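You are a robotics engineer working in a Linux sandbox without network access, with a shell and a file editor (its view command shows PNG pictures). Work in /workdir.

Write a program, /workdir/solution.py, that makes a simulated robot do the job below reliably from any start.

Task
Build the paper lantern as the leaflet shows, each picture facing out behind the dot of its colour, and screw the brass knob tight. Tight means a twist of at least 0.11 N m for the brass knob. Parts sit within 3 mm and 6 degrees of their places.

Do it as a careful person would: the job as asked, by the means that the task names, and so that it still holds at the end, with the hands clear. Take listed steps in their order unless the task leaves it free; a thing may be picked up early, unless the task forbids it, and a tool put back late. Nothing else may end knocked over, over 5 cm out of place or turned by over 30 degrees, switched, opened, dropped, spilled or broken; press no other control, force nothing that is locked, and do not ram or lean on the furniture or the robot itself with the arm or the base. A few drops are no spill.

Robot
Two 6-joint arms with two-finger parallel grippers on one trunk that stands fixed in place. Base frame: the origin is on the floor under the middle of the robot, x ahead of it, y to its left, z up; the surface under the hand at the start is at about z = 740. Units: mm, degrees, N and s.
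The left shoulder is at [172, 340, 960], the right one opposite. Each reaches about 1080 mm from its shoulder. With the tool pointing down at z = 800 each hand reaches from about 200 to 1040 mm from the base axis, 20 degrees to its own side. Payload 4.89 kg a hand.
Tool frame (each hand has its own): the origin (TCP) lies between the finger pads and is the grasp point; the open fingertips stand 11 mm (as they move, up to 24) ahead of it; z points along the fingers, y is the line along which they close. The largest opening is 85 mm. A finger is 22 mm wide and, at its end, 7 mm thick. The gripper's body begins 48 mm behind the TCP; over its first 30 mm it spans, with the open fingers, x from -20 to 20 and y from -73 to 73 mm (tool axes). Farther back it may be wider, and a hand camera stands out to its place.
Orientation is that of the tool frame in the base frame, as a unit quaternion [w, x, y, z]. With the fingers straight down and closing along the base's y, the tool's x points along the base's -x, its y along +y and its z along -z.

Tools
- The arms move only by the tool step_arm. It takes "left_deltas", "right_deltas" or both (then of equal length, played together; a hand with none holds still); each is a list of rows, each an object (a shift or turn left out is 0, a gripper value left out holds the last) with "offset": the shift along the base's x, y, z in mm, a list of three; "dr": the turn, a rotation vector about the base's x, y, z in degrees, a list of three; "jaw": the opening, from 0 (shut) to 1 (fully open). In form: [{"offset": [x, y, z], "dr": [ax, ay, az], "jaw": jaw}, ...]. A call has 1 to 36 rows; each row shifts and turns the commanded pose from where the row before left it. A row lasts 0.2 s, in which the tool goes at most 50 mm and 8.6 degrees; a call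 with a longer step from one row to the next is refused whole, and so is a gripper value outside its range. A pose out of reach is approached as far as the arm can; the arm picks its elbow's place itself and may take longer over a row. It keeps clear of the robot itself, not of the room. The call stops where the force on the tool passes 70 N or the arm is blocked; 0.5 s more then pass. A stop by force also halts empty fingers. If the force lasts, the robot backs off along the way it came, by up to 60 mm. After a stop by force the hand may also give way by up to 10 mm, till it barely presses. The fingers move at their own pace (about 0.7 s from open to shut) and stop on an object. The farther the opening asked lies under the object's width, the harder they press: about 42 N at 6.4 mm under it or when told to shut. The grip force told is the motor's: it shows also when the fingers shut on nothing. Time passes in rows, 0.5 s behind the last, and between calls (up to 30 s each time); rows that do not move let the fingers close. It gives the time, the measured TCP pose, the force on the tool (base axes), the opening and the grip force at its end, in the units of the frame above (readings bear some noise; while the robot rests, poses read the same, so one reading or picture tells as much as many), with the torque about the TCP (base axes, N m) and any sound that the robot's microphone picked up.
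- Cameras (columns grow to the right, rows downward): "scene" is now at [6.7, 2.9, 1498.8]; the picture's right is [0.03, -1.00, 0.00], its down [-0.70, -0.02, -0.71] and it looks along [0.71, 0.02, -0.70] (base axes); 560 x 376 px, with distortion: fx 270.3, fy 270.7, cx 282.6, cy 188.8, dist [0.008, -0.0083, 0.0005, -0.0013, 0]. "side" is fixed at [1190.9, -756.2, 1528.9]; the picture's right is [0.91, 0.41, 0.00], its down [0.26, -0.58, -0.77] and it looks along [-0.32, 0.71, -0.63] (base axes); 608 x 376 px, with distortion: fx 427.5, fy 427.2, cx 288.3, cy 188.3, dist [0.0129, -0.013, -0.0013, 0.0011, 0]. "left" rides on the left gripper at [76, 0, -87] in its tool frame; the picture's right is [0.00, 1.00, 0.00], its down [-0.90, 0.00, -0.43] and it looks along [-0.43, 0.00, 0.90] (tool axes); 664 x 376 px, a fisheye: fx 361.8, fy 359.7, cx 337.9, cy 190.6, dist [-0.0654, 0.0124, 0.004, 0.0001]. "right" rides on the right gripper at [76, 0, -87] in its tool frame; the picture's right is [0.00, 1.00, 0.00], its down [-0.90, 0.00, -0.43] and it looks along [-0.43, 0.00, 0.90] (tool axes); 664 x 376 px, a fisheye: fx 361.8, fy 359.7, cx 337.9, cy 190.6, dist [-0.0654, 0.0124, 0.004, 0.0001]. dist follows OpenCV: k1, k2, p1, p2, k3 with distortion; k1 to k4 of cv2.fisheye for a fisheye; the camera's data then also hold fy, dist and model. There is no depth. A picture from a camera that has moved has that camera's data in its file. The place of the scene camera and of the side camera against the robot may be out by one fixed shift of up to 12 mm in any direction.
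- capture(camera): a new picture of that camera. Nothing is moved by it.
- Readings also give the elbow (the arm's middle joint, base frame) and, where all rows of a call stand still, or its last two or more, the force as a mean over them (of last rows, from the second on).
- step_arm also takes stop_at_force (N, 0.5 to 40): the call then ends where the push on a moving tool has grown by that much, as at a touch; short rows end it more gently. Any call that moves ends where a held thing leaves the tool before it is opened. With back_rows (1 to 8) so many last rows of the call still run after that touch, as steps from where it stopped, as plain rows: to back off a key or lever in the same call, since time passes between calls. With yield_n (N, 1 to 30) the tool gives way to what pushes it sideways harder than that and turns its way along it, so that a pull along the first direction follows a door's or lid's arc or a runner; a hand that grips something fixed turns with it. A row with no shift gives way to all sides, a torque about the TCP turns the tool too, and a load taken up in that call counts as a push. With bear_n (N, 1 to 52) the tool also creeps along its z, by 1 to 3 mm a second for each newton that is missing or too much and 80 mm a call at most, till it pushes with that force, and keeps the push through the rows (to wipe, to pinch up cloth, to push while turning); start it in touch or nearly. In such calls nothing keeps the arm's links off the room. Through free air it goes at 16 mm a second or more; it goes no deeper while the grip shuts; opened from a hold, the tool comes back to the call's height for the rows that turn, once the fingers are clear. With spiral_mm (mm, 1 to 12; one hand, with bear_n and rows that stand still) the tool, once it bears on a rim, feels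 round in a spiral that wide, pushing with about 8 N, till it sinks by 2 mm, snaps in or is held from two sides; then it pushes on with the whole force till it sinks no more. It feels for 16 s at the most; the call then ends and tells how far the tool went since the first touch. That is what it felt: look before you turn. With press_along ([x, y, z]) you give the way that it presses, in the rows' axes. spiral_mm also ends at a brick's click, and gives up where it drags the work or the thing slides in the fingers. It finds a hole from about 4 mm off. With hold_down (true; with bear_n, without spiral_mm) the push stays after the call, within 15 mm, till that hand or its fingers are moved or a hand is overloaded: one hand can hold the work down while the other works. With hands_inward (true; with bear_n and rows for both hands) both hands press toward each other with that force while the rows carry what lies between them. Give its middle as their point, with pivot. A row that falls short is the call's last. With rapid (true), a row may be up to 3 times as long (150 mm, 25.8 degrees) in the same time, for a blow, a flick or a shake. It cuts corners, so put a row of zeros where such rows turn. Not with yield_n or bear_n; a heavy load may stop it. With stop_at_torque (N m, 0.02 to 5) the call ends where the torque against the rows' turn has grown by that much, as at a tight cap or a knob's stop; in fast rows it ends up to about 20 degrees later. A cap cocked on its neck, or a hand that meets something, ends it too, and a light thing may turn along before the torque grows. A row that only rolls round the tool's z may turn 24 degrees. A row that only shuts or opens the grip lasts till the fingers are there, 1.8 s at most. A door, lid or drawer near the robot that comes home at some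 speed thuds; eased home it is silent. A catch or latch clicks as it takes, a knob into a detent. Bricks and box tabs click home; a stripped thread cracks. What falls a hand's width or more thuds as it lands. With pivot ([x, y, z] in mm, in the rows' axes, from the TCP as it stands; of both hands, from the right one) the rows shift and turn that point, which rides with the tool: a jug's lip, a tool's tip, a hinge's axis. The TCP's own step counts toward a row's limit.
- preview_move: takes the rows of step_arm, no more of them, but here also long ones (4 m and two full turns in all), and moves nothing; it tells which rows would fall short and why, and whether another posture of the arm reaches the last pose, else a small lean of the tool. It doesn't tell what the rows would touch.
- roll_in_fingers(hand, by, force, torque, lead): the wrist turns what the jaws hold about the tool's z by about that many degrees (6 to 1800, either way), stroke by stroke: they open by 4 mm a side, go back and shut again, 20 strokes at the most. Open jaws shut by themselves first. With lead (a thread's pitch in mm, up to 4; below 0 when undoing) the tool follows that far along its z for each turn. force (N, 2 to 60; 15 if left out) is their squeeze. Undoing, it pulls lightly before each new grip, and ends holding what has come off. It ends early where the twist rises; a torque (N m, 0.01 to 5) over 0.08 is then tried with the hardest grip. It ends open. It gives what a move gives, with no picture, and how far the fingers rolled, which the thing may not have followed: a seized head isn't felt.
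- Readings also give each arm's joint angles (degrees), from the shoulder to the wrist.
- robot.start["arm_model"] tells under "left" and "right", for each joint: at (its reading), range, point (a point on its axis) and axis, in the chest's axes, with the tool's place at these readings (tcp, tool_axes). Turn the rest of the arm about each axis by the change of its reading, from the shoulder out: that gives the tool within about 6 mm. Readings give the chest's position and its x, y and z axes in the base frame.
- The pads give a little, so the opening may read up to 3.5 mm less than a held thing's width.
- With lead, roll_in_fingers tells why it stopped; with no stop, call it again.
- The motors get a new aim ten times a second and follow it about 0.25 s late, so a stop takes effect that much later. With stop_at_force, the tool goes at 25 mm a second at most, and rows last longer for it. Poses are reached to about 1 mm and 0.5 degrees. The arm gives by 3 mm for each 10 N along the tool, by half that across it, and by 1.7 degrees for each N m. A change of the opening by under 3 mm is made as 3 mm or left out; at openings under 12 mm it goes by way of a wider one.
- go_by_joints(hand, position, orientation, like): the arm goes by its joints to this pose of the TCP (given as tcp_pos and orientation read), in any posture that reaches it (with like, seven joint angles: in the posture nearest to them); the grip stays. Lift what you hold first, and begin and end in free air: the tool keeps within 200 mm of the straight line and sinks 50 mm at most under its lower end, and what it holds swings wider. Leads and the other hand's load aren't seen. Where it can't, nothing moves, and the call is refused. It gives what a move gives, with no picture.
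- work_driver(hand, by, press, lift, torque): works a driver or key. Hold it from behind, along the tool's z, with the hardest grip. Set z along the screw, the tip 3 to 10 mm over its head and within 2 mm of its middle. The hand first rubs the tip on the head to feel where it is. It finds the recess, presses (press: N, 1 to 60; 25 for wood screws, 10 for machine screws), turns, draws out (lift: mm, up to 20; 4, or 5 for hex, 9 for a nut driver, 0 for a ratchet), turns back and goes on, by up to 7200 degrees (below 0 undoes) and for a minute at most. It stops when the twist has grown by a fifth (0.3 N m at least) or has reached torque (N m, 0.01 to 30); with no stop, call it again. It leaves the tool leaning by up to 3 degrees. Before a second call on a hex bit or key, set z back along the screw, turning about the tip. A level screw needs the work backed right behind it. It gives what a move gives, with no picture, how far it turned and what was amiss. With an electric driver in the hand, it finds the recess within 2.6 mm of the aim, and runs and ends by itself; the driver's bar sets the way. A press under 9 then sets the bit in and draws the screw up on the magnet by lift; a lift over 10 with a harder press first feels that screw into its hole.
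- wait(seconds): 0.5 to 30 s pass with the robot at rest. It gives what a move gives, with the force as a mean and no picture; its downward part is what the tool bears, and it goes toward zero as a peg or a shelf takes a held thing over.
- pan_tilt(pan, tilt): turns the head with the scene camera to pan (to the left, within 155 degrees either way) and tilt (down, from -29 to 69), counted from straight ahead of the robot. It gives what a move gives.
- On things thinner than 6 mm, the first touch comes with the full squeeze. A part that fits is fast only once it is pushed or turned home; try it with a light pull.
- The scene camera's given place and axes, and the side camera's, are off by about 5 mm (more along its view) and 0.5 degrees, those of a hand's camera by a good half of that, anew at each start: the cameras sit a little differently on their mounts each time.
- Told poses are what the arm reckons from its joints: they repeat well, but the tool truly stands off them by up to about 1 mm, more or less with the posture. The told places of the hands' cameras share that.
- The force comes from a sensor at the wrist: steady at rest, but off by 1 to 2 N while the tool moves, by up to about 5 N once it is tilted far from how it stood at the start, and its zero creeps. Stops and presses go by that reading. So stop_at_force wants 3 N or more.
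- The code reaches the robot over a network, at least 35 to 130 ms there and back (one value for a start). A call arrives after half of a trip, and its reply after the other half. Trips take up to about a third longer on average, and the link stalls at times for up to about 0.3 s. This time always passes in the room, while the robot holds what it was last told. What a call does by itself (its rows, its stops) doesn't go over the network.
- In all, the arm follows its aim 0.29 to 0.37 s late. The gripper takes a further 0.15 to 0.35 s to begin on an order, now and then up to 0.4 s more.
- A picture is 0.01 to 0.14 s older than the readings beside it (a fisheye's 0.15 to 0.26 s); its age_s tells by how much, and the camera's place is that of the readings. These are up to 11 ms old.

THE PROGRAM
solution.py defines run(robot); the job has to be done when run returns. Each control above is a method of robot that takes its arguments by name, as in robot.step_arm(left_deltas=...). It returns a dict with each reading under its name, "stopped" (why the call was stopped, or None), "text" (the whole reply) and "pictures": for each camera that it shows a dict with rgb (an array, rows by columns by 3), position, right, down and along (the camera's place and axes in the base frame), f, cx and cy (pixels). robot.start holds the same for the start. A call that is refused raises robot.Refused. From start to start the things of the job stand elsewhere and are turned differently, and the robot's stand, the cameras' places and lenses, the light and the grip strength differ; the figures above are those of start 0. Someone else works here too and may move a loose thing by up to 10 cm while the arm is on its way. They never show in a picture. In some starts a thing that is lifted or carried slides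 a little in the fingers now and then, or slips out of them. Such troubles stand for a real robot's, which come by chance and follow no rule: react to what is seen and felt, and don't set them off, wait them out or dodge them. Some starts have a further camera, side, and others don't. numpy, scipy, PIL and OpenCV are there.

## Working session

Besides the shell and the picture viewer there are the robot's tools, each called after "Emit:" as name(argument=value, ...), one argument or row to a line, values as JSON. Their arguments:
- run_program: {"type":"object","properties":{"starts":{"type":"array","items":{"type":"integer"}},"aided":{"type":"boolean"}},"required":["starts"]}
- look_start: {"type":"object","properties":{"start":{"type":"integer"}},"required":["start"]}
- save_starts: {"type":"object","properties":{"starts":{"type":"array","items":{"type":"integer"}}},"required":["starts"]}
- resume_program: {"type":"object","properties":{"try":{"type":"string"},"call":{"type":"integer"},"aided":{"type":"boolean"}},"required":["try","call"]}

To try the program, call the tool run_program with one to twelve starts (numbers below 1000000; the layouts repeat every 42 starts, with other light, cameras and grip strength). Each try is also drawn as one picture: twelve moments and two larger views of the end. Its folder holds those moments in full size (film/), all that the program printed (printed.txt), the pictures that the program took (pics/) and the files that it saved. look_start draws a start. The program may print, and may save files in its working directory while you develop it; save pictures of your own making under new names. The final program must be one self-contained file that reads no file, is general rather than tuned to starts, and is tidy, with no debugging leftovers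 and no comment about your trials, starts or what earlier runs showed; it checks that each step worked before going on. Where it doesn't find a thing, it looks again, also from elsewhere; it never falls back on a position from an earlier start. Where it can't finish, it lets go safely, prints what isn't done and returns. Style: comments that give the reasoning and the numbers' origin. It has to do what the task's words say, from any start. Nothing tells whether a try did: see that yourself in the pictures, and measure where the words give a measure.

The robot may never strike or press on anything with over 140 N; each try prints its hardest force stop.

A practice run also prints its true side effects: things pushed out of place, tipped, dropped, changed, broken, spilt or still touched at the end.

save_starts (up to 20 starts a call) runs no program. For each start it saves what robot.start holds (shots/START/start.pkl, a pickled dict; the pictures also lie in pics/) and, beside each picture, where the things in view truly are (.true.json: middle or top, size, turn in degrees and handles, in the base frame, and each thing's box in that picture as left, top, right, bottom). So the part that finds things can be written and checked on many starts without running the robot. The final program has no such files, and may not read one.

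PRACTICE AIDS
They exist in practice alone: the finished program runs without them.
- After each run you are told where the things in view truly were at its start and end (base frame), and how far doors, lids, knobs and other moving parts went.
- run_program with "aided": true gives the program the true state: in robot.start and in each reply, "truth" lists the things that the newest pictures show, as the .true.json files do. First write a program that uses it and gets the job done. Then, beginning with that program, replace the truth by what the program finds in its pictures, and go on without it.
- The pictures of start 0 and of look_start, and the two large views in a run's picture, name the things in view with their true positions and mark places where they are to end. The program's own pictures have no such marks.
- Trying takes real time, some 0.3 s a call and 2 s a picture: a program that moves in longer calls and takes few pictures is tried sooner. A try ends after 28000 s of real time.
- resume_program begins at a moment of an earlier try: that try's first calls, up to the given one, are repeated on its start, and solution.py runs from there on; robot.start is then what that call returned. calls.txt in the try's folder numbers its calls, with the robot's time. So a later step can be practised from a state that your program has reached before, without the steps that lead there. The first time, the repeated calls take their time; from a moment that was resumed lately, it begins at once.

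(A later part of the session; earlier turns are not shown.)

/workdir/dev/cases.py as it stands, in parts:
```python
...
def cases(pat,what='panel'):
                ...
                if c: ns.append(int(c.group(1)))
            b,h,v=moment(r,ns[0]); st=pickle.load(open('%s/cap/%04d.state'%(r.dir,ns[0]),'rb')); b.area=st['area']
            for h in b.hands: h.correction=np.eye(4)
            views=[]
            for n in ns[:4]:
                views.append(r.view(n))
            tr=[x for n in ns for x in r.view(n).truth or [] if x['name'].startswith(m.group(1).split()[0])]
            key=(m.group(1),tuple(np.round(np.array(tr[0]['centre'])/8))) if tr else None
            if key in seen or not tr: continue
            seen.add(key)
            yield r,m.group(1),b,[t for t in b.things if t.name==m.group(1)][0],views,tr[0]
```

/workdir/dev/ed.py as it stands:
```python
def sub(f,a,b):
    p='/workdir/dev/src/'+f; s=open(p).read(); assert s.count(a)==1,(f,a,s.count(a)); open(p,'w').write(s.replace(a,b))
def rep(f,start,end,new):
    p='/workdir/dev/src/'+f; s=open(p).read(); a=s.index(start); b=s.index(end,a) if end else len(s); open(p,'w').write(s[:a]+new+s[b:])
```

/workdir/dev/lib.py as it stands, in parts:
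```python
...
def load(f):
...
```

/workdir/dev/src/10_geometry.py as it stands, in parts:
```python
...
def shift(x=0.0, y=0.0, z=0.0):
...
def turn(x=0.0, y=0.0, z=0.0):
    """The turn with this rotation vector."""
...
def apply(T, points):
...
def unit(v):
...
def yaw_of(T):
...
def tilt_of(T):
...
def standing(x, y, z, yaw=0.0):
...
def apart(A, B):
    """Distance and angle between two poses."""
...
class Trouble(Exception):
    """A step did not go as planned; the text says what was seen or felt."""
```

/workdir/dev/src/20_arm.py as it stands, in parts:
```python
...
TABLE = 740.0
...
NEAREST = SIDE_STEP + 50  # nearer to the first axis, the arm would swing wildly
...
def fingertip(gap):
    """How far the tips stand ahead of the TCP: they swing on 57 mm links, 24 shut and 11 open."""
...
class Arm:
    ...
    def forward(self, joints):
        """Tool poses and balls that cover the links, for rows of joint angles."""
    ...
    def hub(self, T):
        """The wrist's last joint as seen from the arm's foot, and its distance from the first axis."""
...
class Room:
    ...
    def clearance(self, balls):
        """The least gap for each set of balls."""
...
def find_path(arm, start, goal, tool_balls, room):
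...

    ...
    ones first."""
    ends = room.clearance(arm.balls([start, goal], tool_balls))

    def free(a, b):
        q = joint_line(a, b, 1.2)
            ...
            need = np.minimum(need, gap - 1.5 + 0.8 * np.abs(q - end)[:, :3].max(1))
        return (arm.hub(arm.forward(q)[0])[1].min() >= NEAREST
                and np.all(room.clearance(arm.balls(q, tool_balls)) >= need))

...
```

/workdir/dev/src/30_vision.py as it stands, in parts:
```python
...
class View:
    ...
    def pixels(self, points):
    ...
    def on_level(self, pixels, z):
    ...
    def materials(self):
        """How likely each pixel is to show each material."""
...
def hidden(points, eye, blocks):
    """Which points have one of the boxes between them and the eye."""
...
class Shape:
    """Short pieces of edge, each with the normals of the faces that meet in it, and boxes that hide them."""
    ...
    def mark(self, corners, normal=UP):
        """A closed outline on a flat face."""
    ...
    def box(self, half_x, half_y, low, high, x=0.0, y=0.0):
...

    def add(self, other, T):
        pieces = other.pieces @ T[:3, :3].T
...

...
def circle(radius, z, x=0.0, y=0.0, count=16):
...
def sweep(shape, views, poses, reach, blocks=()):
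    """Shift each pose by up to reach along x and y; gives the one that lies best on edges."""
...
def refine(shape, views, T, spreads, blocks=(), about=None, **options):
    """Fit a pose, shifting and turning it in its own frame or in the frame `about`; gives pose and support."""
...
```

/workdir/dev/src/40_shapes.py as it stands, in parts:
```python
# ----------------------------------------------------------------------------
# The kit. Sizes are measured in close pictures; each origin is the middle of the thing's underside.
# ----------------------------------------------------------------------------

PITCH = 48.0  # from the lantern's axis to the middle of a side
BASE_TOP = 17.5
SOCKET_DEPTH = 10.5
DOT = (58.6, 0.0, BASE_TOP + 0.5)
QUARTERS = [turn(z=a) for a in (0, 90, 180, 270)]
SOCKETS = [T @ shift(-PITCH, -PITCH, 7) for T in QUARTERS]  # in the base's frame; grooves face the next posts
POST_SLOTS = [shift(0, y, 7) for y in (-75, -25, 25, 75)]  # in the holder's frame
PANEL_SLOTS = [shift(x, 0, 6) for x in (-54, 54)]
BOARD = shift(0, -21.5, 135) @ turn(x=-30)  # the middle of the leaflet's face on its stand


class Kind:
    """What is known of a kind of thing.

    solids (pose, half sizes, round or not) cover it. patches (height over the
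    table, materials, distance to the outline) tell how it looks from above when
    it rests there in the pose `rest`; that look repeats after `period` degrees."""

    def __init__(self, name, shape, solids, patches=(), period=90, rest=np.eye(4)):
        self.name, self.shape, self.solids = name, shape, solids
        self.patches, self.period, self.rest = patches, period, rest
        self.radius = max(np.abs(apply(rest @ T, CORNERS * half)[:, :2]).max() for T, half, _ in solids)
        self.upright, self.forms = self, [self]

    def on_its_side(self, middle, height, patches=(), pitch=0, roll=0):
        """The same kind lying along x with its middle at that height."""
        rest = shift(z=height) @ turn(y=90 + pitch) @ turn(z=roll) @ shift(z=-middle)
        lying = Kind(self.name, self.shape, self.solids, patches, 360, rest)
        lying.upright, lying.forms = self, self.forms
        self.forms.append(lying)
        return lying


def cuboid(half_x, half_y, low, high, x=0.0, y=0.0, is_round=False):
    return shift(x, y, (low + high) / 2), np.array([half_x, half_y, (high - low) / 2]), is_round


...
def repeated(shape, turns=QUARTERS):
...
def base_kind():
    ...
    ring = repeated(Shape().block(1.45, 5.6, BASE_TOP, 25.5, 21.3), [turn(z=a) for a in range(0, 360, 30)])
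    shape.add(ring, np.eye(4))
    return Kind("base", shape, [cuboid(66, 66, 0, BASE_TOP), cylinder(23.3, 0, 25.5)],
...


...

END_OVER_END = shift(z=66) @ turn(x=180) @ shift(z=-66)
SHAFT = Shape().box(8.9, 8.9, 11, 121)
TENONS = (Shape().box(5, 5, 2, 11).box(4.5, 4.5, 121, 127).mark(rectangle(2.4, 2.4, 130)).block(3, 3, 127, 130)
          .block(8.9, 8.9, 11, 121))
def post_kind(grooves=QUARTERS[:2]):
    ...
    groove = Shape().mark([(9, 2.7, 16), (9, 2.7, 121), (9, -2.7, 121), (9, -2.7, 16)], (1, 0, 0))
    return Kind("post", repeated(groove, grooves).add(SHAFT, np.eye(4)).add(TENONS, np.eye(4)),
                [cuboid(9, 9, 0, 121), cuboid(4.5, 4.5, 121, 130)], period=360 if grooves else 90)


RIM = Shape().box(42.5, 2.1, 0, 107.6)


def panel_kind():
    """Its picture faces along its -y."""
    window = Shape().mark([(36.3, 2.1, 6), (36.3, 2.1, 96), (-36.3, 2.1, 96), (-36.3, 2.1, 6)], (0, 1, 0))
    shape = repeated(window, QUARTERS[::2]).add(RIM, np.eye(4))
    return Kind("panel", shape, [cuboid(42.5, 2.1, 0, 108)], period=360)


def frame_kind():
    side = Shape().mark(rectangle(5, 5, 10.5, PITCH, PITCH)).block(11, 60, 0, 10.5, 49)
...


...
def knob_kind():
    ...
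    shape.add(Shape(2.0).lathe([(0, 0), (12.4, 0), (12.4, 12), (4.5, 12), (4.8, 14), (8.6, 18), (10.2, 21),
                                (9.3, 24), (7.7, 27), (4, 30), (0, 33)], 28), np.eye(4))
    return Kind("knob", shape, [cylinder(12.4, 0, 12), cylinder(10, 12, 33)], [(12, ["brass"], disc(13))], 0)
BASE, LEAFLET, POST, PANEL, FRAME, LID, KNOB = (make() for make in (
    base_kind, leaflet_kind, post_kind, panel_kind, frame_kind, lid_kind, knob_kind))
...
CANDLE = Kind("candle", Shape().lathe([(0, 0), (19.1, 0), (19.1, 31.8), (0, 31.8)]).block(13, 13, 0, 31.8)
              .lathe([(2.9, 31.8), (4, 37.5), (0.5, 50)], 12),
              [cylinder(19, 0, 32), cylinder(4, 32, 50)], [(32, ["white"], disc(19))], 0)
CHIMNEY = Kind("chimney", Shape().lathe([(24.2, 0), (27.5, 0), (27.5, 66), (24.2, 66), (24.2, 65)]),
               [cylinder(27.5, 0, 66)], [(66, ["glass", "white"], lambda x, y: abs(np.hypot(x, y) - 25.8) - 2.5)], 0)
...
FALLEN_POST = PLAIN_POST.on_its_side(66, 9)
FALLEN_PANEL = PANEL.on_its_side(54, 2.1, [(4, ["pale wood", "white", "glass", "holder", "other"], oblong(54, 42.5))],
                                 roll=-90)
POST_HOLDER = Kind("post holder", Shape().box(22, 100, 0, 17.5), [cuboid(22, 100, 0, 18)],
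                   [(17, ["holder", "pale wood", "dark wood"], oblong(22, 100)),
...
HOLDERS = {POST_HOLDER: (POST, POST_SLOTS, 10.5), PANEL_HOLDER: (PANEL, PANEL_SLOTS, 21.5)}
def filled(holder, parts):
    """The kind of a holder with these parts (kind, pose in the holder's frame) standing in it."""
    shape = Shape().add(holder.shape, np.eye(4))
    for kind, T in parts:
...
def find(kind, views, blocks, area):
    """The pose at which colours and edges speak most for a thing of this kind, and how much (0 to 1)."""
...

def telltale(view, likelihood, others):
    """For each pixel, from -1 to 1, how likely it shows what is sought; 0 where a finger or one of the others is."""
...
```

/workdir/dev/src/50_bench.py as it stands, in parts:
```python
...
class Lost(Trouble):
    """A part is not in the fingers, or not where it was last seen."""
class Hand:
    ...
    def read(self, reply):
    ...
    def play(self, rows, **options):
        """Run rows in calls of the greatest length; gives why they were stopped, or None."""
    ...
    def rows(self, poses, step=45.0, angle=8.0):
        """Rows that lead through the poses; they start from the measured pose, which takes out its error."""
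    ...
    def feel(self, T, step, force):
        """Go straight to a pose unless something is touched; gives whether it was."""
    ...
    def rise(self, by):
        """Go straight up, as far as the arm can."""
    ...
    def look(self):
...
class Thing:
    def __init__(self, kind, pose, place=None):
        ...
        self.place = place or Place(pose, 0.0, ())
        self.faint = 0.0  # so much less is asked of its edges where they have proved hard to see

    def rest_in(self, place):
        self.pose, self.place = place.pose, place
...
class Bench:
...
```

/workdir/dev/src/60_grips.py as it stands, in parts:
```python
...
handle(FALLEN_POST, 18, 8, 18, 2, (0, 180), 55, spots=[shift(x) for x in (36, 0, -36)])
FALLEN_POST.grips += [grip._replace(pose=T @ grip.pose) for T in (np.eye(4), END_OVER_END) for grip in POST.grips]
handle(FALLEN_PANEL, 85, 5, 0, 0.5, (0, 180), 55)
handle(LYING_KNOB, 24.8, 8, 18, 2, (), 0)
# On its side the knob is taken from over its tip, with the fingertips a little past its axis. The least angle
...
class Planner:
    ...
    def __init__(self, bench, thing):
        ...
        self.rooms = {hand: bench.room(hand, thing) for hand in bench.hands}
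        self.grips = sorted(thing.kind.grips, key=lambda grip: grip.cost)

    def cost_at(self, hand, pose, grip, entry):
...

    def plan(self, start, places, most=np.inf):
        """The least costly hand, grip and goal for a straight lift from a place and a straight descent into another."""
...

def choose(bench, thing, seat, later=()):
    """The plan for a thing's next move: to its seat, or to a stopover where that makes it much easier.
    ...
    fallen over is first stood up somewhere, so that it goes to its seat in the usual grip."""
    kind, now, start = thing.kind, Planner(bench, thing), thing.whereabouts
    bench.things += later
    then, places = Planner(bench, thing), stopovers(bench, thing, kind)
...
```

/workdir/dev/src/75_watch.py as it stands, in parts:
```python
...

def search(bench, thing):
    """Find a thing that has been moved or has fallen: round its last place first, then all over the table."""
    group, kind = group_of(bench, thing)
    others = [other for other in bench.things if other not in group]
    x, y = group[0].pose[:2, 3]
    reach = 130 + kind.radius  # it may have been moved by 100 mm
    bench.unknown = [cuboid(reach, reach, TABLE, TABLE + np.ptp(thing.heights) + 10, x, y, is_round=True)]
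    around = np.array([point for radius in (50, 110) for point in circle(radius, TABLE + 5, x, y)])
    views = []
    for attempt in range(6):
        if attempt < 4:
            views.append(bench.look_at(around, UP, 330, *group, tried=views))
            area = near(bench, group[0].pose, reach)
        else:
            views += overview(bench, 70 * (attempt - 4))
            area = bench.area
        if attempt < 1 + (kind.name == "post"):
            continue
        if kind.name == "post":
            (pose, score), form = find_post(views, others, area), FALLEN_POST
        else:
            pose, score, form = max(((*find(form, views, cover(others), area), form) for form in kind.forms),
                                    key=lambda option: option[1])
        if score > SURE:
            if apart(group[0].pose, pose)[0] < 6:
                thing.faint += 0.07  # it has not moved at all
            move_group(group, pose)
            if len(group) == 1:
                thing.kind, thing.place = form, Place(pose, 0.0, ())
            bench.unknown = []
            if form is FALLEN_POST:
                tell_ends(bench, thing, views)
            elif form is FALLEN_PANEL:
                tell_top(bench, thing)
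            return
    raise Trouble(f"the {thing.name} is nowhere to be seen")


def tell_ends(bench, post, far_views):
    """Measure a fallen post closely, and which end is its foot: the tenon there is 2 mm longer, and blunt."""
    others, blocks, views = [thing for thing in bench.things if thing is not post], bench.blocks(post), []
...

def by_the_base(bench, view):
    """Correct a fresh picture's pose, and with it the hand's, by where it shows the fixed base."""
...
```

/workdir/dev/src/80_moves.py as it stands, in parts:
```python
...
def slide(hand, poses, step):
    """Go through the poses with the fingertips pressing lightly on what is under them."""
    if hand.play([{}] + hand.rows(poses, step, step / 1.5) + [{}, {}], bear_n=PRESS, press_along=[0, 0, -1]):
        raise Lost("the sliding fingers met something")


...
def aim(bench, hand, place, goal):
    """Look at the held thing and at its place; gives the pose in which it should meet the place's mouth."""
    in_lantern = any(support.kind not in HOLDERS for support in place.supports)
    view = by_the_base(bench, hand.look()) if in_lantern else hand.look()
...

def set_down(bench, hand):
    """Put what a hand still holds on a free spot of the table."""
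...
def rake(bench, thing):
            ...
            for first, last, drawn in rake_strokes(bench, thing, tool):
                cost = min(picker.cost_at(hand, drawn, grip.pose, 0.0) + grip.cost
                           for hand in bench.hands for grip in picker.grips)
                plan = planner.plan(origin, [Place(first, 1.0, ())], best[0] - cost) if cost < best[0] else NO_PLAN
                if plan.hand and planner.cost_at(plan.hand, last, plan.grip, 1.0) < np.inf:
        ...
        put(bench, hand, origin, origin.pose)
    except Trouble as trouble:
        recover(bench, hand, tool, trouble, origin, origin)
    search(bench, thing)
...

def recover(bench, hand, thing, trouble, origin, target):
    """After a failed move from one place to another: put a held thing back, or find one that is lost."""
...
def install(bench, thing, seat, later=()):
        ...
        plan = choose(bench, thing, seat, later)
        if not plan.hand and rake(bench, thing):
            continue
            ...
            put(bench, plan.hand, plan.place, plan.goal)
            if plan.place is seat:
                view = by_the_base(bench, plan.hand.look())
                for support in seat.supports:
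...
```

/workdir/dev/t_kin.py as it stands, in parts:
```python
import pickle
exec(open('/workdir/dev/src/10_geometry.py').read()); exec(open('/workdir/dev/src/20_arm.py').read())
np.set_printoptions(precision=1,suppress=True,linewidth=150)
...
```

```bash
cd /workdir/dev; cat > /tmp/e5.py <<'P'
from ed import *
# ---- shapes
sub('40_shapes.py','''END_OVER_END = shift(z=66) @ turn(x=180) @ shift(z=-66)
''','')
sub('40_shapes.py','''        self.upright, self.forms = self, [self]
''','''        self.upright, self.forms = self, [self]
        self.half_turn = inv(rest) @ turn(z=180) @ rest  # on the table; it swaps the ends of a thing that lies
''')
rep('40_shapes.py','RIM = Shape()','def frame_kind','''RIM = Shape().box(42.5, 2.1, 0, 107.6)
WINDOWS = repeated(Shape().mark([(36.3, 2.1, 6), (36.3, 2.1, 96), (-36.3, 2.1, 96), (-36.3, 2.1, 6)], (0, 1, 0)),
                   QUARTERS[::2])


def panel_kind():
    """Its picture faces along its -y."""
    return Kind("panel", Shape().add(RIM).add(WINDOWS), [cuboid(42.5, 2.1, 0, 108)], period=360)


''')
sub('30_vision.py','def add(self, other, T):','def add(self, other, T=np.eye(4)):')
sub('40_shapes.py','shape.add(ring, np.eye(4))','shape.add(ring)')
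sub('40_shapes.py','.add(SHAFT, np.eye(4)).add(TENONS, np.eye(4))','.add(SHAFT).add(TENONS)')
sub('40_shapes.py','(0, 33)], 28), np.eye(4))','(0, 33)], 28))')
sub('40_shapes.py','Shape().add(holder.shape, np.eye(4))','Shape().add(holder.shape)')
rep('40_shapes.py','FALLEN_PANEL = ','POST_HOLDER = ','''FALLEN_PANEL = PANEL.on_its_side(53.8, 2.1, roll=-90)
''')
rep('40_shapes.py','def telltale(',None,'''# ----------------------------------------------------------------------------
# Finding a post or panel that has fallen and may lean anyhow
# ----------------------------------------------------------------------------

# Its materials and the kinds that share them; points (from its middle) on it and beside it, and what those beside it
# count; the edges of its body and the turns round its length that colour cannot tell; the edges that tell its ends.
Signs = collections.namedtuple("Signs", "materials lookalikes on beside weight body rolls ends")
GRID = np.mgrid[-1:1:5j, 0:1, -1:1:6j].reshape(3, -1).T
SIGNS = {
    FALLEN_POST: Signs(["dark wood"], (POST, PANEL, FRAME, LEAFLET),
                       [point for z in np.linspace(-55, 55, 11) for point in circle(5.7, z, count=4)]
                       + [(0, 0, -62), (0, 0, 62)] * 4, [(0, 0, -70), (0, 0, 70)], 0.2,
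                       SHAFT, range(0, 90, 15), TENONS),
    FALLEN_PANEL: Signs(["pale wood", "white", "glass", "brass", "other"], (PANEL, LID, CANDLE, CHIMNEY, LEAFLET),
                        GRID * (40, 0, 51), GRID[abs(GRID).max(1) == 1] * (47, 0, 58), 0.7, RIM, [0], WINDOWS),
}


def telltale(view, materials, lookalikes):
    """For each pixel: 1 if it shows one of the materials, -1 if not, and 0 where a finger or a lookalike is seen."""
    known = [(T, half + 2) for thing in lookalikes for T, half, _ in thing.solids]
    floor = view.on_level(np.indices(view.size).T.reshape(-1, 2), TABLE)
    free = ~hidden(floor, view.pose[:3, 3], known + view.blocks).reshape(view.size[::-1])
    return np.pad(np.float32(free * (2 * sum(view.materials[name] for name in materials) - 1))[1:-1, 1:-1], 1)


def likely_middle(signs, views, others, area):
    """The pose of the middle at which the pictures best agree on a thing's colours; each of them gives about a vote."""
    lookalikes = [thing for thing in others if thing.kind.upright in signs.lookalikes]
    maps, rng = [telltale(view, signs.materials, lookalikes) for view in views], np.random.default_rng(0)

    def votes(points):
        total = 0
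        for view, values in zip(views, maps):
            u, v = np.moveaxis(np.clip(view.pixels(points) + 0.5, 0, view.size - 1).astype(int), -1, 0)
            total = total + values[v, u]
        return np.where(points[..., 2] > TABLE, total, -len(views))

    grid = np.mgrid[area[0]:area[1]:6, area[2]:area[3]:6, TABLE + 5:TABLE + 140:6].reshape(3, -1).T
    # Three points, two at the ends and one at a side, give a pose. Threes of the likeliest
    # points are tried, then again and again threes near the best of them.
    threes = grid[np.argsort(-votes(grid))[(2500 * rng.random((3000, 3)) ** 2).astype(int)]]
    for spread in (20, 17, 13, 9, 6, 4, 3, 2, 1):
        foot, top, side = threes.transpose(1, 0, 2)
        middles, z, y = (foot + top)[:, None] / 2, unit(top - foot), unit(np.cross(top - foot, side - foot))
        axes = np.stack([np.cross(y, z), y, z], 1)
        scores = votes(middles + signs.on @ axes).mean(1) - signs.weight * votes(middles + signs.beside @ axes).mean(1)
        best = np.argsort(-scores)[:40]
        threes = np.repeat((middles + [(0, 0, -55), (0, 0, 55), (55, 0, 0)] @ axes)[best], 25, 0)
        threes += spread * rng.random((1000, 1, 1)) * rng.normal(size=(1000, 3, 3))
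    pose = shift(*middles[best[0], 0])
    pose[:3, :3] = axes[best[0]].T
    return pose, scores.max()


def fit_fallen(kind, views, middle, blocks):
    """From the rough pose of its middle to the fitted pose and its support. Which end is which is left open."""
    signs, length = SIGNS[kind], -2 * kind.rest[0, 3]
    pose, support = max((refine(signs.body, views, middle @ turn(z=roll) @ shift(z=-length / 2), [3, 3, 5, 3, 3, 10],
                                blocks, middle, reaches=(6, 5, 4, 3, 2, 1.5)) for roll in signs.rolls),
                        key=lambda fit: fit[1])
    # The upper face is to be the same as in the resting pose.
    turns = QUARTERS if kind is FALLEN_POST else QUARTERS[::2]
    return max((pose @ T for T in turns), key=lambda T: T[2, :3] @ kind.rest[2, :3]), support
''')
# ---- grips
sub('60_grips.py','''FALLEN_POST.grips += [grip._replace(pose=T @ grip.pose) for T in (np.eye(4), END_OVER_END) for grip in POST.grips]
handle(FALLEN_PANEL, 85, 5, 0, 0.5, (0, 180), 55)
''','''FALLEN_POST.grips += POST.grips + [grip._replace(pose=FALLEN_POST.half_turn @ grip.pose) for grip in POST.grips]
handle(FALLEN_PANEL, 85, 5, 0, 0.5, (0, 180), 55, best_lean=-20)  # by its long edges
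''')
sub('60_grips.py','''        self.grips = sorted(thing.kind.grips, key=lambda grip: grip.cost)
''','''        grips = [grip._replace(cost=grip.cost + 3 * sum(apart(grip.pose, T)[1] < 20 for T in thing.failed_grips))
                 for grip in thing.kind.grips]
        self.grips = sorted(grips, key=lambda grip: grip.cost)
''')
sub('60_grips.py','''    def plan(self, start''','''    def cost_to_take(self, pose):
        return min(grip.cost + self.cost_at(hand, pose, grip.pose, 0.0) for grip in self.grips for hand in self.rooms)

    def plan(self, start''')
sub('60_grips.py','''    kind, now, start = thing.kind, Planner(bench, thing), thing.whereabouts
''','''    if thing.kind is FALLEN_PANEL and not lies_flat(thing):
        return NO_PLAN
    kind, now, start = thing.kind, Planner(bench, thing), thing.whereabouts
''')
sub('60_grips.py','''def choose(bench''','''def lies_flat(panel):
    return panel.heights[1] < TABLE + 8  # on the lowest of the other things, the frame, it would reach 14 mm


def flattened(panel):
    """The pose in which a fallen panel would lie on the bare table."""
    T = panel.pose @ inv(FALLEN_PANEL.rest)
    return standing(*T[:2, 3], TABLE, yaw_of(T)) @ FALLEN_PANEL.rest


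def choose(bench''')
sub('50_bench.py','''hard to see
''','''hard to see
        self.failed_grips = []
''')
# ---- watch
rep('75_watch.py','def search(','def by_the_base','''def search(bench, thing):
    """Find a thing that has been moved or has fallen: round its last place first, then all over the table."""
    group, kind = group_of(bench, thing)
    others = [other for other in bench.things if other not in group]
    x, y = group[0].pose[:2, 3]
    reach = 130 + kind.forms[-1].radius  # it may have been moved by 100 mm
    bench.unknown = [cuboid(reach, reach, TABLE, TABLE + np.ptp(thing.heights) + 10, x, y, is_round=True)]
    around = np.array([point for radius in (50, 110) for point in circle(radius, TABLE + 5, x, y)])
    fallen, views = {"post": FALLEN_POST, "panel": FALLEN_PANEL}.get(kind.name), []
    for attempt in range(6):
        if attempt < 4:
            views.append(bench.look_at(around, UP, 330, *group, tried=views))
            area = near(bench, group[0].pose, reach)
        else:
            views += overview(bench, 70 * (attempt - 4))
            area = bench.area
        if not attempt:
            continue
        if fallen:
            (pose, score), form = track_down(bench, thing, fallen, views, area), fallen
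        else:
            pose, score, form = max(((*find(form, views, cover(others), area), form) for form in kind.forms),
                                    key=lambda option: option[1])
        if score > SURE:
            break
    else:
        raise Trouble(f"the {thing.name} is nowhere to be seen")
    if apart(group[0].pose, pose)[0] < 6:
        thing.faint = min(thing.faint + 0.07, 0.14)  # it has not moved at all
    move_group(group, pose)
    bench.unknown = []
    if form is FALLEN_PANEL and lies_flat(thing):
        thing.pose = flattened(thing)
    elif form is FALLEN_PANEL and tilt_of(pose) < 40:
        form = PANEL  # it stands askew, and can be taken in the usual way
        read_picture(bench, thing, views)
    if len(group) == 1:
        thing.kind, thing.place = form, Place(thing.pose, 0.0, ())


def track_down(bench, thing, kind, views, area):
    """Like find, for a fallen post or panel; where its colours are seen, it adds close pictures to the views.

    They also tell which end is the foot: a post's tenon is 2 mm longer there, a panel's bar 6 mm narrower."""
    signs, others = SIGNS[kind], [other for other in bench.things if other is not thing]
    (middle, votes), blocks, close = likely_middle(signs, views, others, area), bench.blocks(thing), []
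    if votes < 1.4:
        return middle, 0.0
    for count in (3, 5):
        while len(close) < count:
            close.append(bench.look_at(apply(middle, signs.beside) + 9 * UP, UP, 220, thing, tried=close))
            views.append(close[-1])
        middle, _ = likely_middle(signs, views, others, near(bench, middle, 100))
        (pose, support), lead = fit_fallen(kind, views, middle, blocks), 0.0
        for view in close:
            seen, _ = refine(signs.body, [view], sweep(signs.body, [view], [pose], 3, blocks), [1, 1, 2, 0.5, 0.5, 1],
                             blocks)
            kept, swapped = (refine(signs.ends, [view], T, [0.2, 0.2, 0.2, 0, 0, 0], blocks, reaches=[1.5])[1]
                             for T in (seen, seen @ kind.half_turn))
            lead += kept - swapped  # 0.2 or more in a good picture
        if abs(lead) > 0.3 and support - 0.3 > SURE:
            break
    return pose @ kind.half_turn if lead < 0 else pose, support - 0.3


''')
# ---- moves
sub('80_moves.py','''    in_lantern = any(''','''    if hand.load.kind is FALLEN_PANEL:
        return goal  # the camera faces the panel and cannot tell how far off it or the slot is
    in_lantern = any(''')
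sub('80_moves.py','''                cost = min(picker.cost_at(hand, drawn, grip.pose, 0.0) + grip.cost
                           for hand in bench.hands for grip in picker.grips)
''','''                cost = picker.cost_to_take(drawn)
''')
sub('80_moves.py','''def recover(''','''def drag(bench, panel):
    """Draw a fallen panel flat and into the open, with the shut fingers on its rim; gives whether there was a way."""
    if panel.kind.upright is not PANEL or panel.place.supports:
        return False
    panel.kind = FALLEN_PANEL
    planner, room, flat = Planner(bench, panel), bench.room(bench.hands[0], panel, floor=0), flattened(panel)
    tools = [standing(*spot, yaw_of(flat) + heading) @ pinch(0, 2, lean) for heading in SQUARE
             for spot in apply(panel.pose, [(0, 0, 8), (0, 0, 100), (-35, 0, 54), (35, 0, 54)])
             for lean in (0, -30, 30, -50)]
    ways, best = [], (np.inf,)
    for azimuth, distance in itertools.product(range(0, 360, 15), (40, 80, 120, 170)):
        way = distance * turn(z=azimuth)[:3, 0]
        gaps = room.gaps(np.array([filling(PANEL, shift(*share * way) @ flat) for share in np.linspace(0, 1, 12)]))
        overlaps = np.maximum(2 - gaps, 0).sum(1)
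        if gaps[-1].min() > 10 and overlaps.max() <= 1.2 * overlaps[0]:
            ways.append((planner.cost_to_take(shift(*way) @ flat) + distance / 60 + 30 / gaps[-1].min(), way))
    for (cost, way), hand, tool in itertools.product(sorted(ways, key=lambda option: option[0]), bench.hands, tools):
        # Pressed where it is high, a leaning panel would tip.
        drop = max(apply(tool, (0, 0, fingertip(0)))[2] - TABLE - 4, 0)
        if cost + drop / 5 < best[0]:
            line = [shift(z=60) @ tool] + [shift(*share * (way - drop * UP / 2)) @ tool for share in (0, 0.3, 0.7, 1)]
            cost += drop / 5 + strain(hand, planner.rooms[hand], line, 0.0)
            best = min(best, (cost, hand, tool, way), key=lambda option: option[0])
    if best[0] == np.inf or not bench.travel(best[1], shift(z=60) @ best[2], 0.0):
        return False
    _, hand, tool, way = best
    if hand.feel(shift(z=6) @ tool, 5, TOUCH) or hand.feel(shift(z=-6) @ tool, 1, PRESS):
        slide(hand, [shift(*way) @ hand.pose], 6)
    hand.rise(70)
    panel.pose = shift(*way) @ flat
    search(bench, panel)
    return True


def recover(''')
sub('80_moves.py','''    if hand.play([{}] + hand.rows(poses, step, step / 1.5) + [{}, {}], bear_n=PRESS, press_along=[0, 0, -1]):
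        raise Lost("the sliding fingers met something")
''','''    hand.play([{}] + hand.rows(poses, step, 1.0) + [{}, {}], bear_n=PRESS, press_along=[0, 0, -1])
''')
sub('80_moves.py','''        if not plan.hand and rake(bench, thing):''','''        if not plan.hand and (drag(bench, thing) or rake(bench, thing)):''')
rep('80_moves.py','''            if plan.place is seat:
                view''','''        except Trouble as trouble:
            recover(bench, plan.hand''','''            if plan.place.supports:
                check_fit(bench, plan.hand, thing)
''')
sub('80_moves.py','''def set_down(''','''def check_fit(bench, hand, part):
    """Look at a part that has just been put in, and at what holds it; raises Lost if it does not stand there."""
    view = by_the_base(bench, hand.look())
    for support in part.place.supports:
        if support.kind is not BASE and support.kind not in HOLDERS:
            follow(bench, support, [view])
    if not stands(bench, part, [view]):
        part.place = Place(part.pose, 0.0, ())
        raise Lost(f"the {part.name} is not seen where it was put")


def set_down(''')
# ---- path: keep the fingers off the trunk
sub('20_arm.py','''        return (arm.hub(arm.forward(q)[0])[1].min() >= NEAREST
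                and np.all''','''        tools = arm.forward(q)[0]
        return (arm.hub(tools)[1].min() >= NEAREST and tools[:, 0, 3].min() >= rearmost
                and np.all''')
sub('20_arm.py','''    ends = room.clearance(arm.balls([start, goal], tool_balls))
''','''    ends = room.clearance(arm.balls([start, goal], tool_balls))
    rearmost = min(260, *arm.forward([start, goal])[0][:, 0, 3]) - 20  # the fingers stay well before the trunk
''')
P
./py /tmp/e5.py; cat > t_fp.py <<'P'
exec(open('/workdir/dev/cases.py').read())
what=sys.argv[2] if len(sys.argv)>2 else 'panel'; K=FALLEN_PANEL if what=='panel' else FALLEN_POST; S=SIGNS[K]
for r,name,b,t,views,trs in cases(sys.argv[1],what):
    others=[o for o in b.things if o is not t and o.pose[0,3]<1500]; blocks=b.blocks(t); out=[]
    for k in sorted({2,3,min(len(views),6),len(views)}):
        t0=time.time(); m,c=likely_middle(S,views[:k],others,near(b,t.pose,200)); pose,s=fit_fallen(K,views[:k],m,blocks); mid=apply(pose,(0,0,-K.rest[0,3]))
        tr=min(trs,key=lambda x:np.linalg.norm(mid-x['centre'])); out.append('%d: c%.1f s%.2f d%.0f'%(k,c,s,np.linalg.norm(mid-tr['centre'])))
    leads=[]
    for view in views[-3:]:
        seen,_=refine(S.body,[view],sweep(S.body,[view],[pose],3,blocks),[1,1,2,.5,.5,1],blocks)
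        a,c=(refine(S.ends,[view],T,[.2,.2,.2,0,0,0],blocks,reaches=[1.5])[1] for T in (seen,seen@K.half_turn)); leads.append(round(a-c,2))
    print(r.name[-4:],name[:3],'tilt',tr['tilt'],' | '.join(out),*leads)
P
sed -i -e "s/r'== SEARCH (\\\\w+ %s) /r'== SEARCH ((?:\\\\w+ )?%s) /" -e 's/for n in ns\[:4\]:/for n in ns[:8]:/' -e "s/if x\['name'\].startswith(m.group(1).split()\[0\])\]/if x['name'].startswith(m.group(1).split()[0]) or what=='post' and x['name'].endswith('post')]/" -e 's/views,tr\[0\]$/views,tr/' -e "s/key=(m.group(1),tuple(np.round(np.array(tr\[0\]\['centre'\])\/8)))/key=(m.group(1),tuple(np.round(np.array(tr[0]['centre'])\/8)),what=='post' and i)/" -e "s/b.area=st\['area'\]/b.area=st.get('area',(250,1100,-580,580))/" cases.py
sed -i "s/\[t for t in b.things if t.name==m.group(1)\]\[0\]/min([t for t in b.things if t.name==m.group(1)],key=lambda t:np.linalg.norm(t.pose[:3,3]-np.array(m.group(2).split(),float)))/" cases.py
./py t_fp.py '035_*'; grep -al 'SEARCH post' /workdir/runs/0[23]*/log.txt | cut -d/ -f4 | tr '\n' ' '
```

```text
1176 pur tilt 90 2: c3.4 s0.88 d1 | 3: c5.0 s0.84 d1 -0.33 -0.2 -0.25
1176 red tilt 90 2: c3.1 s0.88 d4 | 3: c4.8 s0.92 d1 | 6: c8.1 s0.90 d1 | 8: c6.2 s0.26 d42 -0.02 0.0 0.0
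1176 yel tilt 90 2: c2.5 s0.22 d339 | 3: c4.3 s0.77 d355 -0.42 -0.34 -0.41
1177 gre tilt 90 2: c1.5 s0.17 d74 | 3: c1.7 s0.23 d82 | 6: c3.8 s0.38 d73 | 8: c4.4 s0.24 d66 -0.02 0.0 0.0
1177 pur tilt 105 2: c2.4 s0.68 d1 | 3: c3.9 s0.68 d5 | 6: c7.8 s0.75 d1 | 8: c8.6 s0.75 d1 0.23 0.0 0.29
1177 red tilt 11 2: c2.2 s0.22 d108 | 3: c3.1 s0.23 d115 0.24 0.0 0.02
1177 yel tilt 96 2: c3.3 s0.96 d1 | 3: c4.8 s0.87 d1 -0.2 -0.17 -0.43
1178 gre tilt 90 2: c2.9 s0.89 d1 | 3: c4.5 s0.84 d1 0.27 0.35 0.4
1178 pur tilt 90 2: c2.4 s0.37 d44 | 3: c3.0 s0.32 d31 | 6: c4.9 s0.41 d21 | 8: c6.9 s0.49 d18 0.0 0.09 0.04
1178 yel tilt 90 2: c3.4 s0.94 d1 | 3: c5.0 s0.97 d1 -0.34 -0.4 -0.36
1179 gre tilt 90 2: c3.3 s0.94 d1 | 3: c5.0 s0.90 d1 | 6: c9.7 s0.89 d1 | 8: c11.4 s0.88 d1 0.26 0.0 -0.01
1179 pur tilt 92 2: c2.6 s0.39 d52 | 3: c3.9 s0.34 d53 0.17 0.15 0.01
1179 yel tilt 16 2: c2.4 s0.28 d137 | 3: c3.7 s0.45 d143 -0.05 -0.06 -0.15
1180 gre tilt 90 2: c3.3 s0.87 d1 | 3: c4.3 s0.86 d1 -0.28 -0.13 -0.17
1180 pur tilt 89 2: c3.2 s0.65 d1 | 3: c4.6 s0.69 d1 0.26 0.18 0.37
1180 red tilt 28 2: c3.2 s0.85 d179 | 3: c4.8 s0.89 d178 -0.35 -0.2 -0.22
1180 yel tilt 75 2: c3.1 s0.69 d253 | 3: c4.5 s0.71 d253 | 6: c8.8 s0.78 d253 | 8: c11.4 s0.82 d253 0.28 0.12 0.28
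1181 gre tilt 90 2: c2.8 s0.66 d7 | 3: c4.4 s0.93 d0 -0.36 -0.35 -0.31
1181 pur tilt 90 2: c3.2 s0.86 d192 | 3: c4.6 s0.86 d192 0.3 0.25 0.25
1181 red tilt 90 2: c2.9 s0.82 d1 | 3: c4.4 s0.78 d1 0.33 0.35 0.2
1181 red tilt 108 2: c3.1 s0.79 d1 | 3: c4.7 s0.83 d1 -0.32 -0.28 -0.26
1181 yel tilt 85 2: c3.1 s0.87 d1 | 3: c4.6 s0.77 d0 0.34 0.33 0.38
026_start1045 027_start1022 027_start1023 027_start1024 027_start1025 027_start1026 027_start1027 027_start1028 028_start1068 029_start1072 029_start1073 029_start1074 029_start1075 029_start1076 029_start1078 032_start1134 032_start1169 035_start1176 
```

```bash
cd /workdir/dev; cat > /tmp/e6.py <<'P'
from ed import *
sub('80_moves.py','''        except Trouble as trouble:
            recover(bench, plan.hand''','''        except Trouble as trouble:
            if not isinstance(trouble, Lost):
                thing.failed_grips.append(plan.grip)
            recover(bench, plan.hand''')
P
./py /tmp/e6.py; (./py t_fp.py '029_*' post > /tmp/a.txt 2>&1 &  ./py t_fp.py '03[25]_*' post > /tmp/b.txt 2>&1; wait); cat /tmp/a.txt /tmp/b.txt | cut -c1-130
```

```text
1072 pos tilt 90 2: c2.2 s0.88 d2 | 3: c2.5 s0.88 d1 | 6: c5.4 s0.88 d2 | 8: c7.3 s0.90 d1 -0.25 -0.19 -0.36
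1072 pos tilt 90 2: c2.2 s0.92 d2 | 3: c3.3 s0.91 d2 | 6: c6.0 s0.91 d2 | 8: c8.0 s0.87 d2 -0.15 -0.26 -0.12
1072 pos tilt 90 2: c1.8 s0.88 d1 | 3: c2.8 s0.89 d1 | 6: c5.8 s0.92 d1 -0.03 -0.35 -0.21
1072 pos tilt 103 2: c2.0 s0.85 d1 | 3: c2.7 s0.86 d1 | 6: c5.9 s0.86 d1 -0.2 -0.18 -0.17
1072 pos tilt 90 2: c1.8 s0.91 d1 | 3: c2.8 s0.92 d1 | 6: c5.8 s0.88 d1 | 8: c7.4 s0.88 d1 -0.12 -0.04 -0.29
1072 pos tilt 90 2: c1.1 s0.89 d1 | 3: c2.1 s0.90 d1 | 6: c4.8 s0.87 d0 | 7: c5.8 s0.88 d0 -0.3 -0.06 -0.14
1072 pos tilt 90 2: c1.1 s0.90 d1 | 3: c2.3 s0.89 d1 | 6: c4.8 s0.91 d1 -0.33 -0.33 -0.35
1072 pos tilt 90 2: c1.0 s0.51 d55 | 3: c2.4 s0.91 d2 | 6: c4.8 s0.87 d2 0.27 0.26 0.15
1072 pos tilt 90 2: c1.2 s0.90 d1 | 3: c2.4 s0.90 d2 | 6: c4.9 s0.85 d1 | 8: c6.8 s0.80 d1 -0.31 -0.28 -0.27
1072 pos tilt 90 2: c1.0 s0.51 d61 | 3: c2.1 s0.90 d1 | 6: c5.0 s0.90 d1 | 8: c7.0 s0.88 d1 -0.14 -0.38 -0.56
1072 pos tilt 90 2: c1.0 s0.49 d51 | 3: c2.1 s0.89 d0 | 6: c4.9 s0.89 d1 | 8: c6.5 s0.90 d1 -0.2 -0.11 -0.41
1072 pos tilt 90 2: c1.3 s0.90 d2 | 3: c2.3 s0.90 d1 | 6: c5.1 s0.90 d1 0.15 0.25 0.27
1072 pos tilt 90 2: c1.7 s0.88 d1 | 3: c2.6 s0.90 d1 | 6: c5.6 s0.88 d1 | 8: c7.4 s0.84 d1 0.01 0.03 0.48
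1072 pos tilt 90 2: c1.7 s0.89 d1 | 3: c2.6 s0.85 d1 | 6: c5.6 s0.85 d1 | 8: c7.4 s0.85 d1 -0.04 -0.16 -0.49
1073 pos tilt 23 2: c1.3 s0.53 d6 | 3: c2.1 s0.34 d2 | 6: c4.0 s0.72 d2 | 8: c4.9 s0.61 d10 -0.04 0.09 -0.37
1073 pos tilt 23 2: c1.0 s0.44 d27 | 3: c1.1 s0.54 d13 | 6: c2.2 s0.82 d1 | 8: c3.3 s0.83 d1 -0.0 -0.22 0.0
1073 pos tilt 23 2: c0.7 s0.85 d5 | 3: c0.8 s0.59 d15 | 6: c1.7 s0.70 d12 | 8: c3.1 s0.42 d7 0.14 0.02 0.0
1073 pos tilt 23 2: c1.5 s0.64 d19 | 3: c1.6 s0.66 d8 | 6: c3.2 s0.67 d7 | 8: c4.1 s0.79 d1 0.02 0.22 0.0
1074 pos tilt 90 2: c2.2 s0.91 d1 | 3: c3.3 s0.90 d1 | 6: c6.2 s0.89 d1 -0.17 -0.18 -0.32
1074 pos tilt 90 2: c2.0 s0.90 d1 | 3: c3.1 s0.85 d1 | 6: c5.6 s0.87 d1 0.16 0.34 0.02
1074 pos tilt 77 2: c2.1 s0.91 d1 | 3: c3.2 s0.89 d1 | 6: c5.4 s0.87 d1 0.31 0.19 0.27
1074 pos tilt 77 2: c2.1 s0.86 d2 | 3: c3.2 s0.85 d2 | 6: c5.7 s0.87 d2 | 8: c7.7 s0.85 d2 0.2 0.07 0.26
1074 pos tilt 77 2: c2.2 s0.85 d11 | 3: c3.2 s0.84 d1 | 6: c5.7 s0.86 d1 | 8: c7.7 s0.83 d1 -0.22 -0.02 -0.09
1074 pos tilt 77 2: c2.1 s0.86 d10 | 3: c3.2 s0.87 d1 | 6: c5.7 s0.86 d1 | 8: c7.6 s0.86 d1 0.28 0.07 0.04
1074 pos tilt 77 2: c2.2 s0.86 d6 | 3: c3.2 s0.86 d1 | 6: c5.8 s0.86 d1 | 8: c7.8 s0.86 d1 0.27 0.14 0.07
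1074 pos tilt 77 2: c1.0 s0.88 d2 | 3: c1.7 s0.88 d2 | 6: c3.8 s0.89 d2 | 8: c5.8 s0.88 d1 -0.26 -0.23 -0.12
1074 pos tilt 77 2: c2.2 s0.84 d4 | 3: c3.2 s0.87 d1 | 6: c5.8 s0.85 d1 0.02 0.09 0.18
1074 pos tilt 77 2: c2.2 s0.85 d4 | 3: c3.2 s0.88 d2 | 6: c5.8 s0.85 d1 | 8: c7.7 s0.85 d1 0.35 0.28 0.31
1074 pos tilt 77 2: c2.2 s0.86 d1 | 3: c3.3 s0.86 d1 | 6: c5.8 s0.86 d1 | 8: c7.7 s0.84 d1 -0.16 -0.31 -0.25
1074 pos tilt 77 2: c2.2 s0.84 d1 | 3: c3.3 s0.85 d1 | 6: c5.9 s0.86 d1 -0.34 -0.12 -0.14
1075 pos tilt 90 2: c1.9 s0.91 d1 | 3: c2.9 s0.90 d1 | 6: c5.3 s0.90 d1 -0.52 -0.12 -0.42
1075 pos tilt 90 2: c2.2 s0.90 d0 | 3: c3.1 s0.87 d1 | 6: c5.7 s0.84 d1 | 8: c7.6 s0.86 d1 0.15 0.12 0.35
1075 pos tilt 80 2: c1.7 s0.90 d1 | 3: c2.7 s0.83 d1 | 6: c5.2 s0.85 d1 -0.15 -0.58 -0.23
1075 pos tilt 90 2: c2.2 s0.89 d1 | 3: c3.3 s0.89 d1 | 6: c5.9 s0.87 d1 -0.23 -0.11 -0.3
1076 pos tilt 90 2: c2.2 s0.91 d2 | 3: c3.1 s0.85 d1 | 6: c6.4 s0.85 d1 | 8: c8.4 s0.75 d1 -0.24 -0.25 -0.45
1076 pos tilt 90 2: c1.9 s0.86 d0 | 3: c3.0 s0.88 d0 | 6: c6.0 s0.81 d0 | 8: c7.9 s0.82 d1 0.16 0.25 0.06
1076 pos tilt 90 2: c2.0 s0.88 d1 | 3: c3.2 s0.88 d1 | 6: c6.1 s0.86 d1 0.1 0.34 0.06
1078 pos tilt 90 2: c2.0 s0.86 d1 | 3: c2.8 s0.89 d1 | 6: c5.3 s0.85 d1 | 8: c7.3 s0.85 d0 0.37 0.5 0.21
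1078 pos tilt 90 2: c1.6 s0.89 d1 | 3: c2.7 s0.89 d2 | 6: c5.6 s0.85 d1 -0.09 -0.05 -0.16
1078 pos tilt 90 2: c1.5 s0.90 d1 | 3: c2.5 s0.90 d1 | 6: c4.9 s0.84 d1 0.06 0.08 0.23
1078 pos tilt 90 2: c1.5 s0.90 d3 | 3: c2.4 s0.90 d1 | 6: c4.8 s0.86 d1 0.1 0.14 0.29
1078 pos tilt 90 2: c1.5 s0.88 d2 | 3: c2.4 s0.88 d1 | 6: c4.8 s0.88 d1 0.09 0.22 0.3
1078 pos tilt 90 2: c1.7 s0.83 d1 | 3: c2.5 s0.85 d1 | 6: c5.2 s0.81 d1 -0.18 -0.03 -0.18
1078 pos tilt 90 2: c2.1 s0.89 d2 | 3: c2.4 s0.88 d1 | 6: c5.2 s0.87 d1 -0.26 -0.35 -0.38
1078 pos tilt 80 2: c2.2 s0.90 d2 | 3: c3.0 s0.86 d2 | 6: c5.3 s0.89 d1 0.34 0.18 0.21
1134 pos tilt 100 2: c2.1 s0.85 d1 | 3: c3.1 s0.85 d1 | 6: c6.2 s0.76 d1 0.32 0.35 0.39
1134 pos tilt 90 2: c1.8 s0.90 d2 | 3: c2.1 s0.91 d2 | 6: c4.7 s0.88 d1 0.24 0.34 0.08
1169 pos tilt 0 2: c1.7 s0.69 d11 | 3: c1.7 s0.69 d11 -0.04 0.0
1176 pos tilt 90 2: c2.1 s0.86 d1 | 3: c3.2 s0.88 d1 | 6: c6.1 s0.88 d1 0.27 0.38 0.5
```

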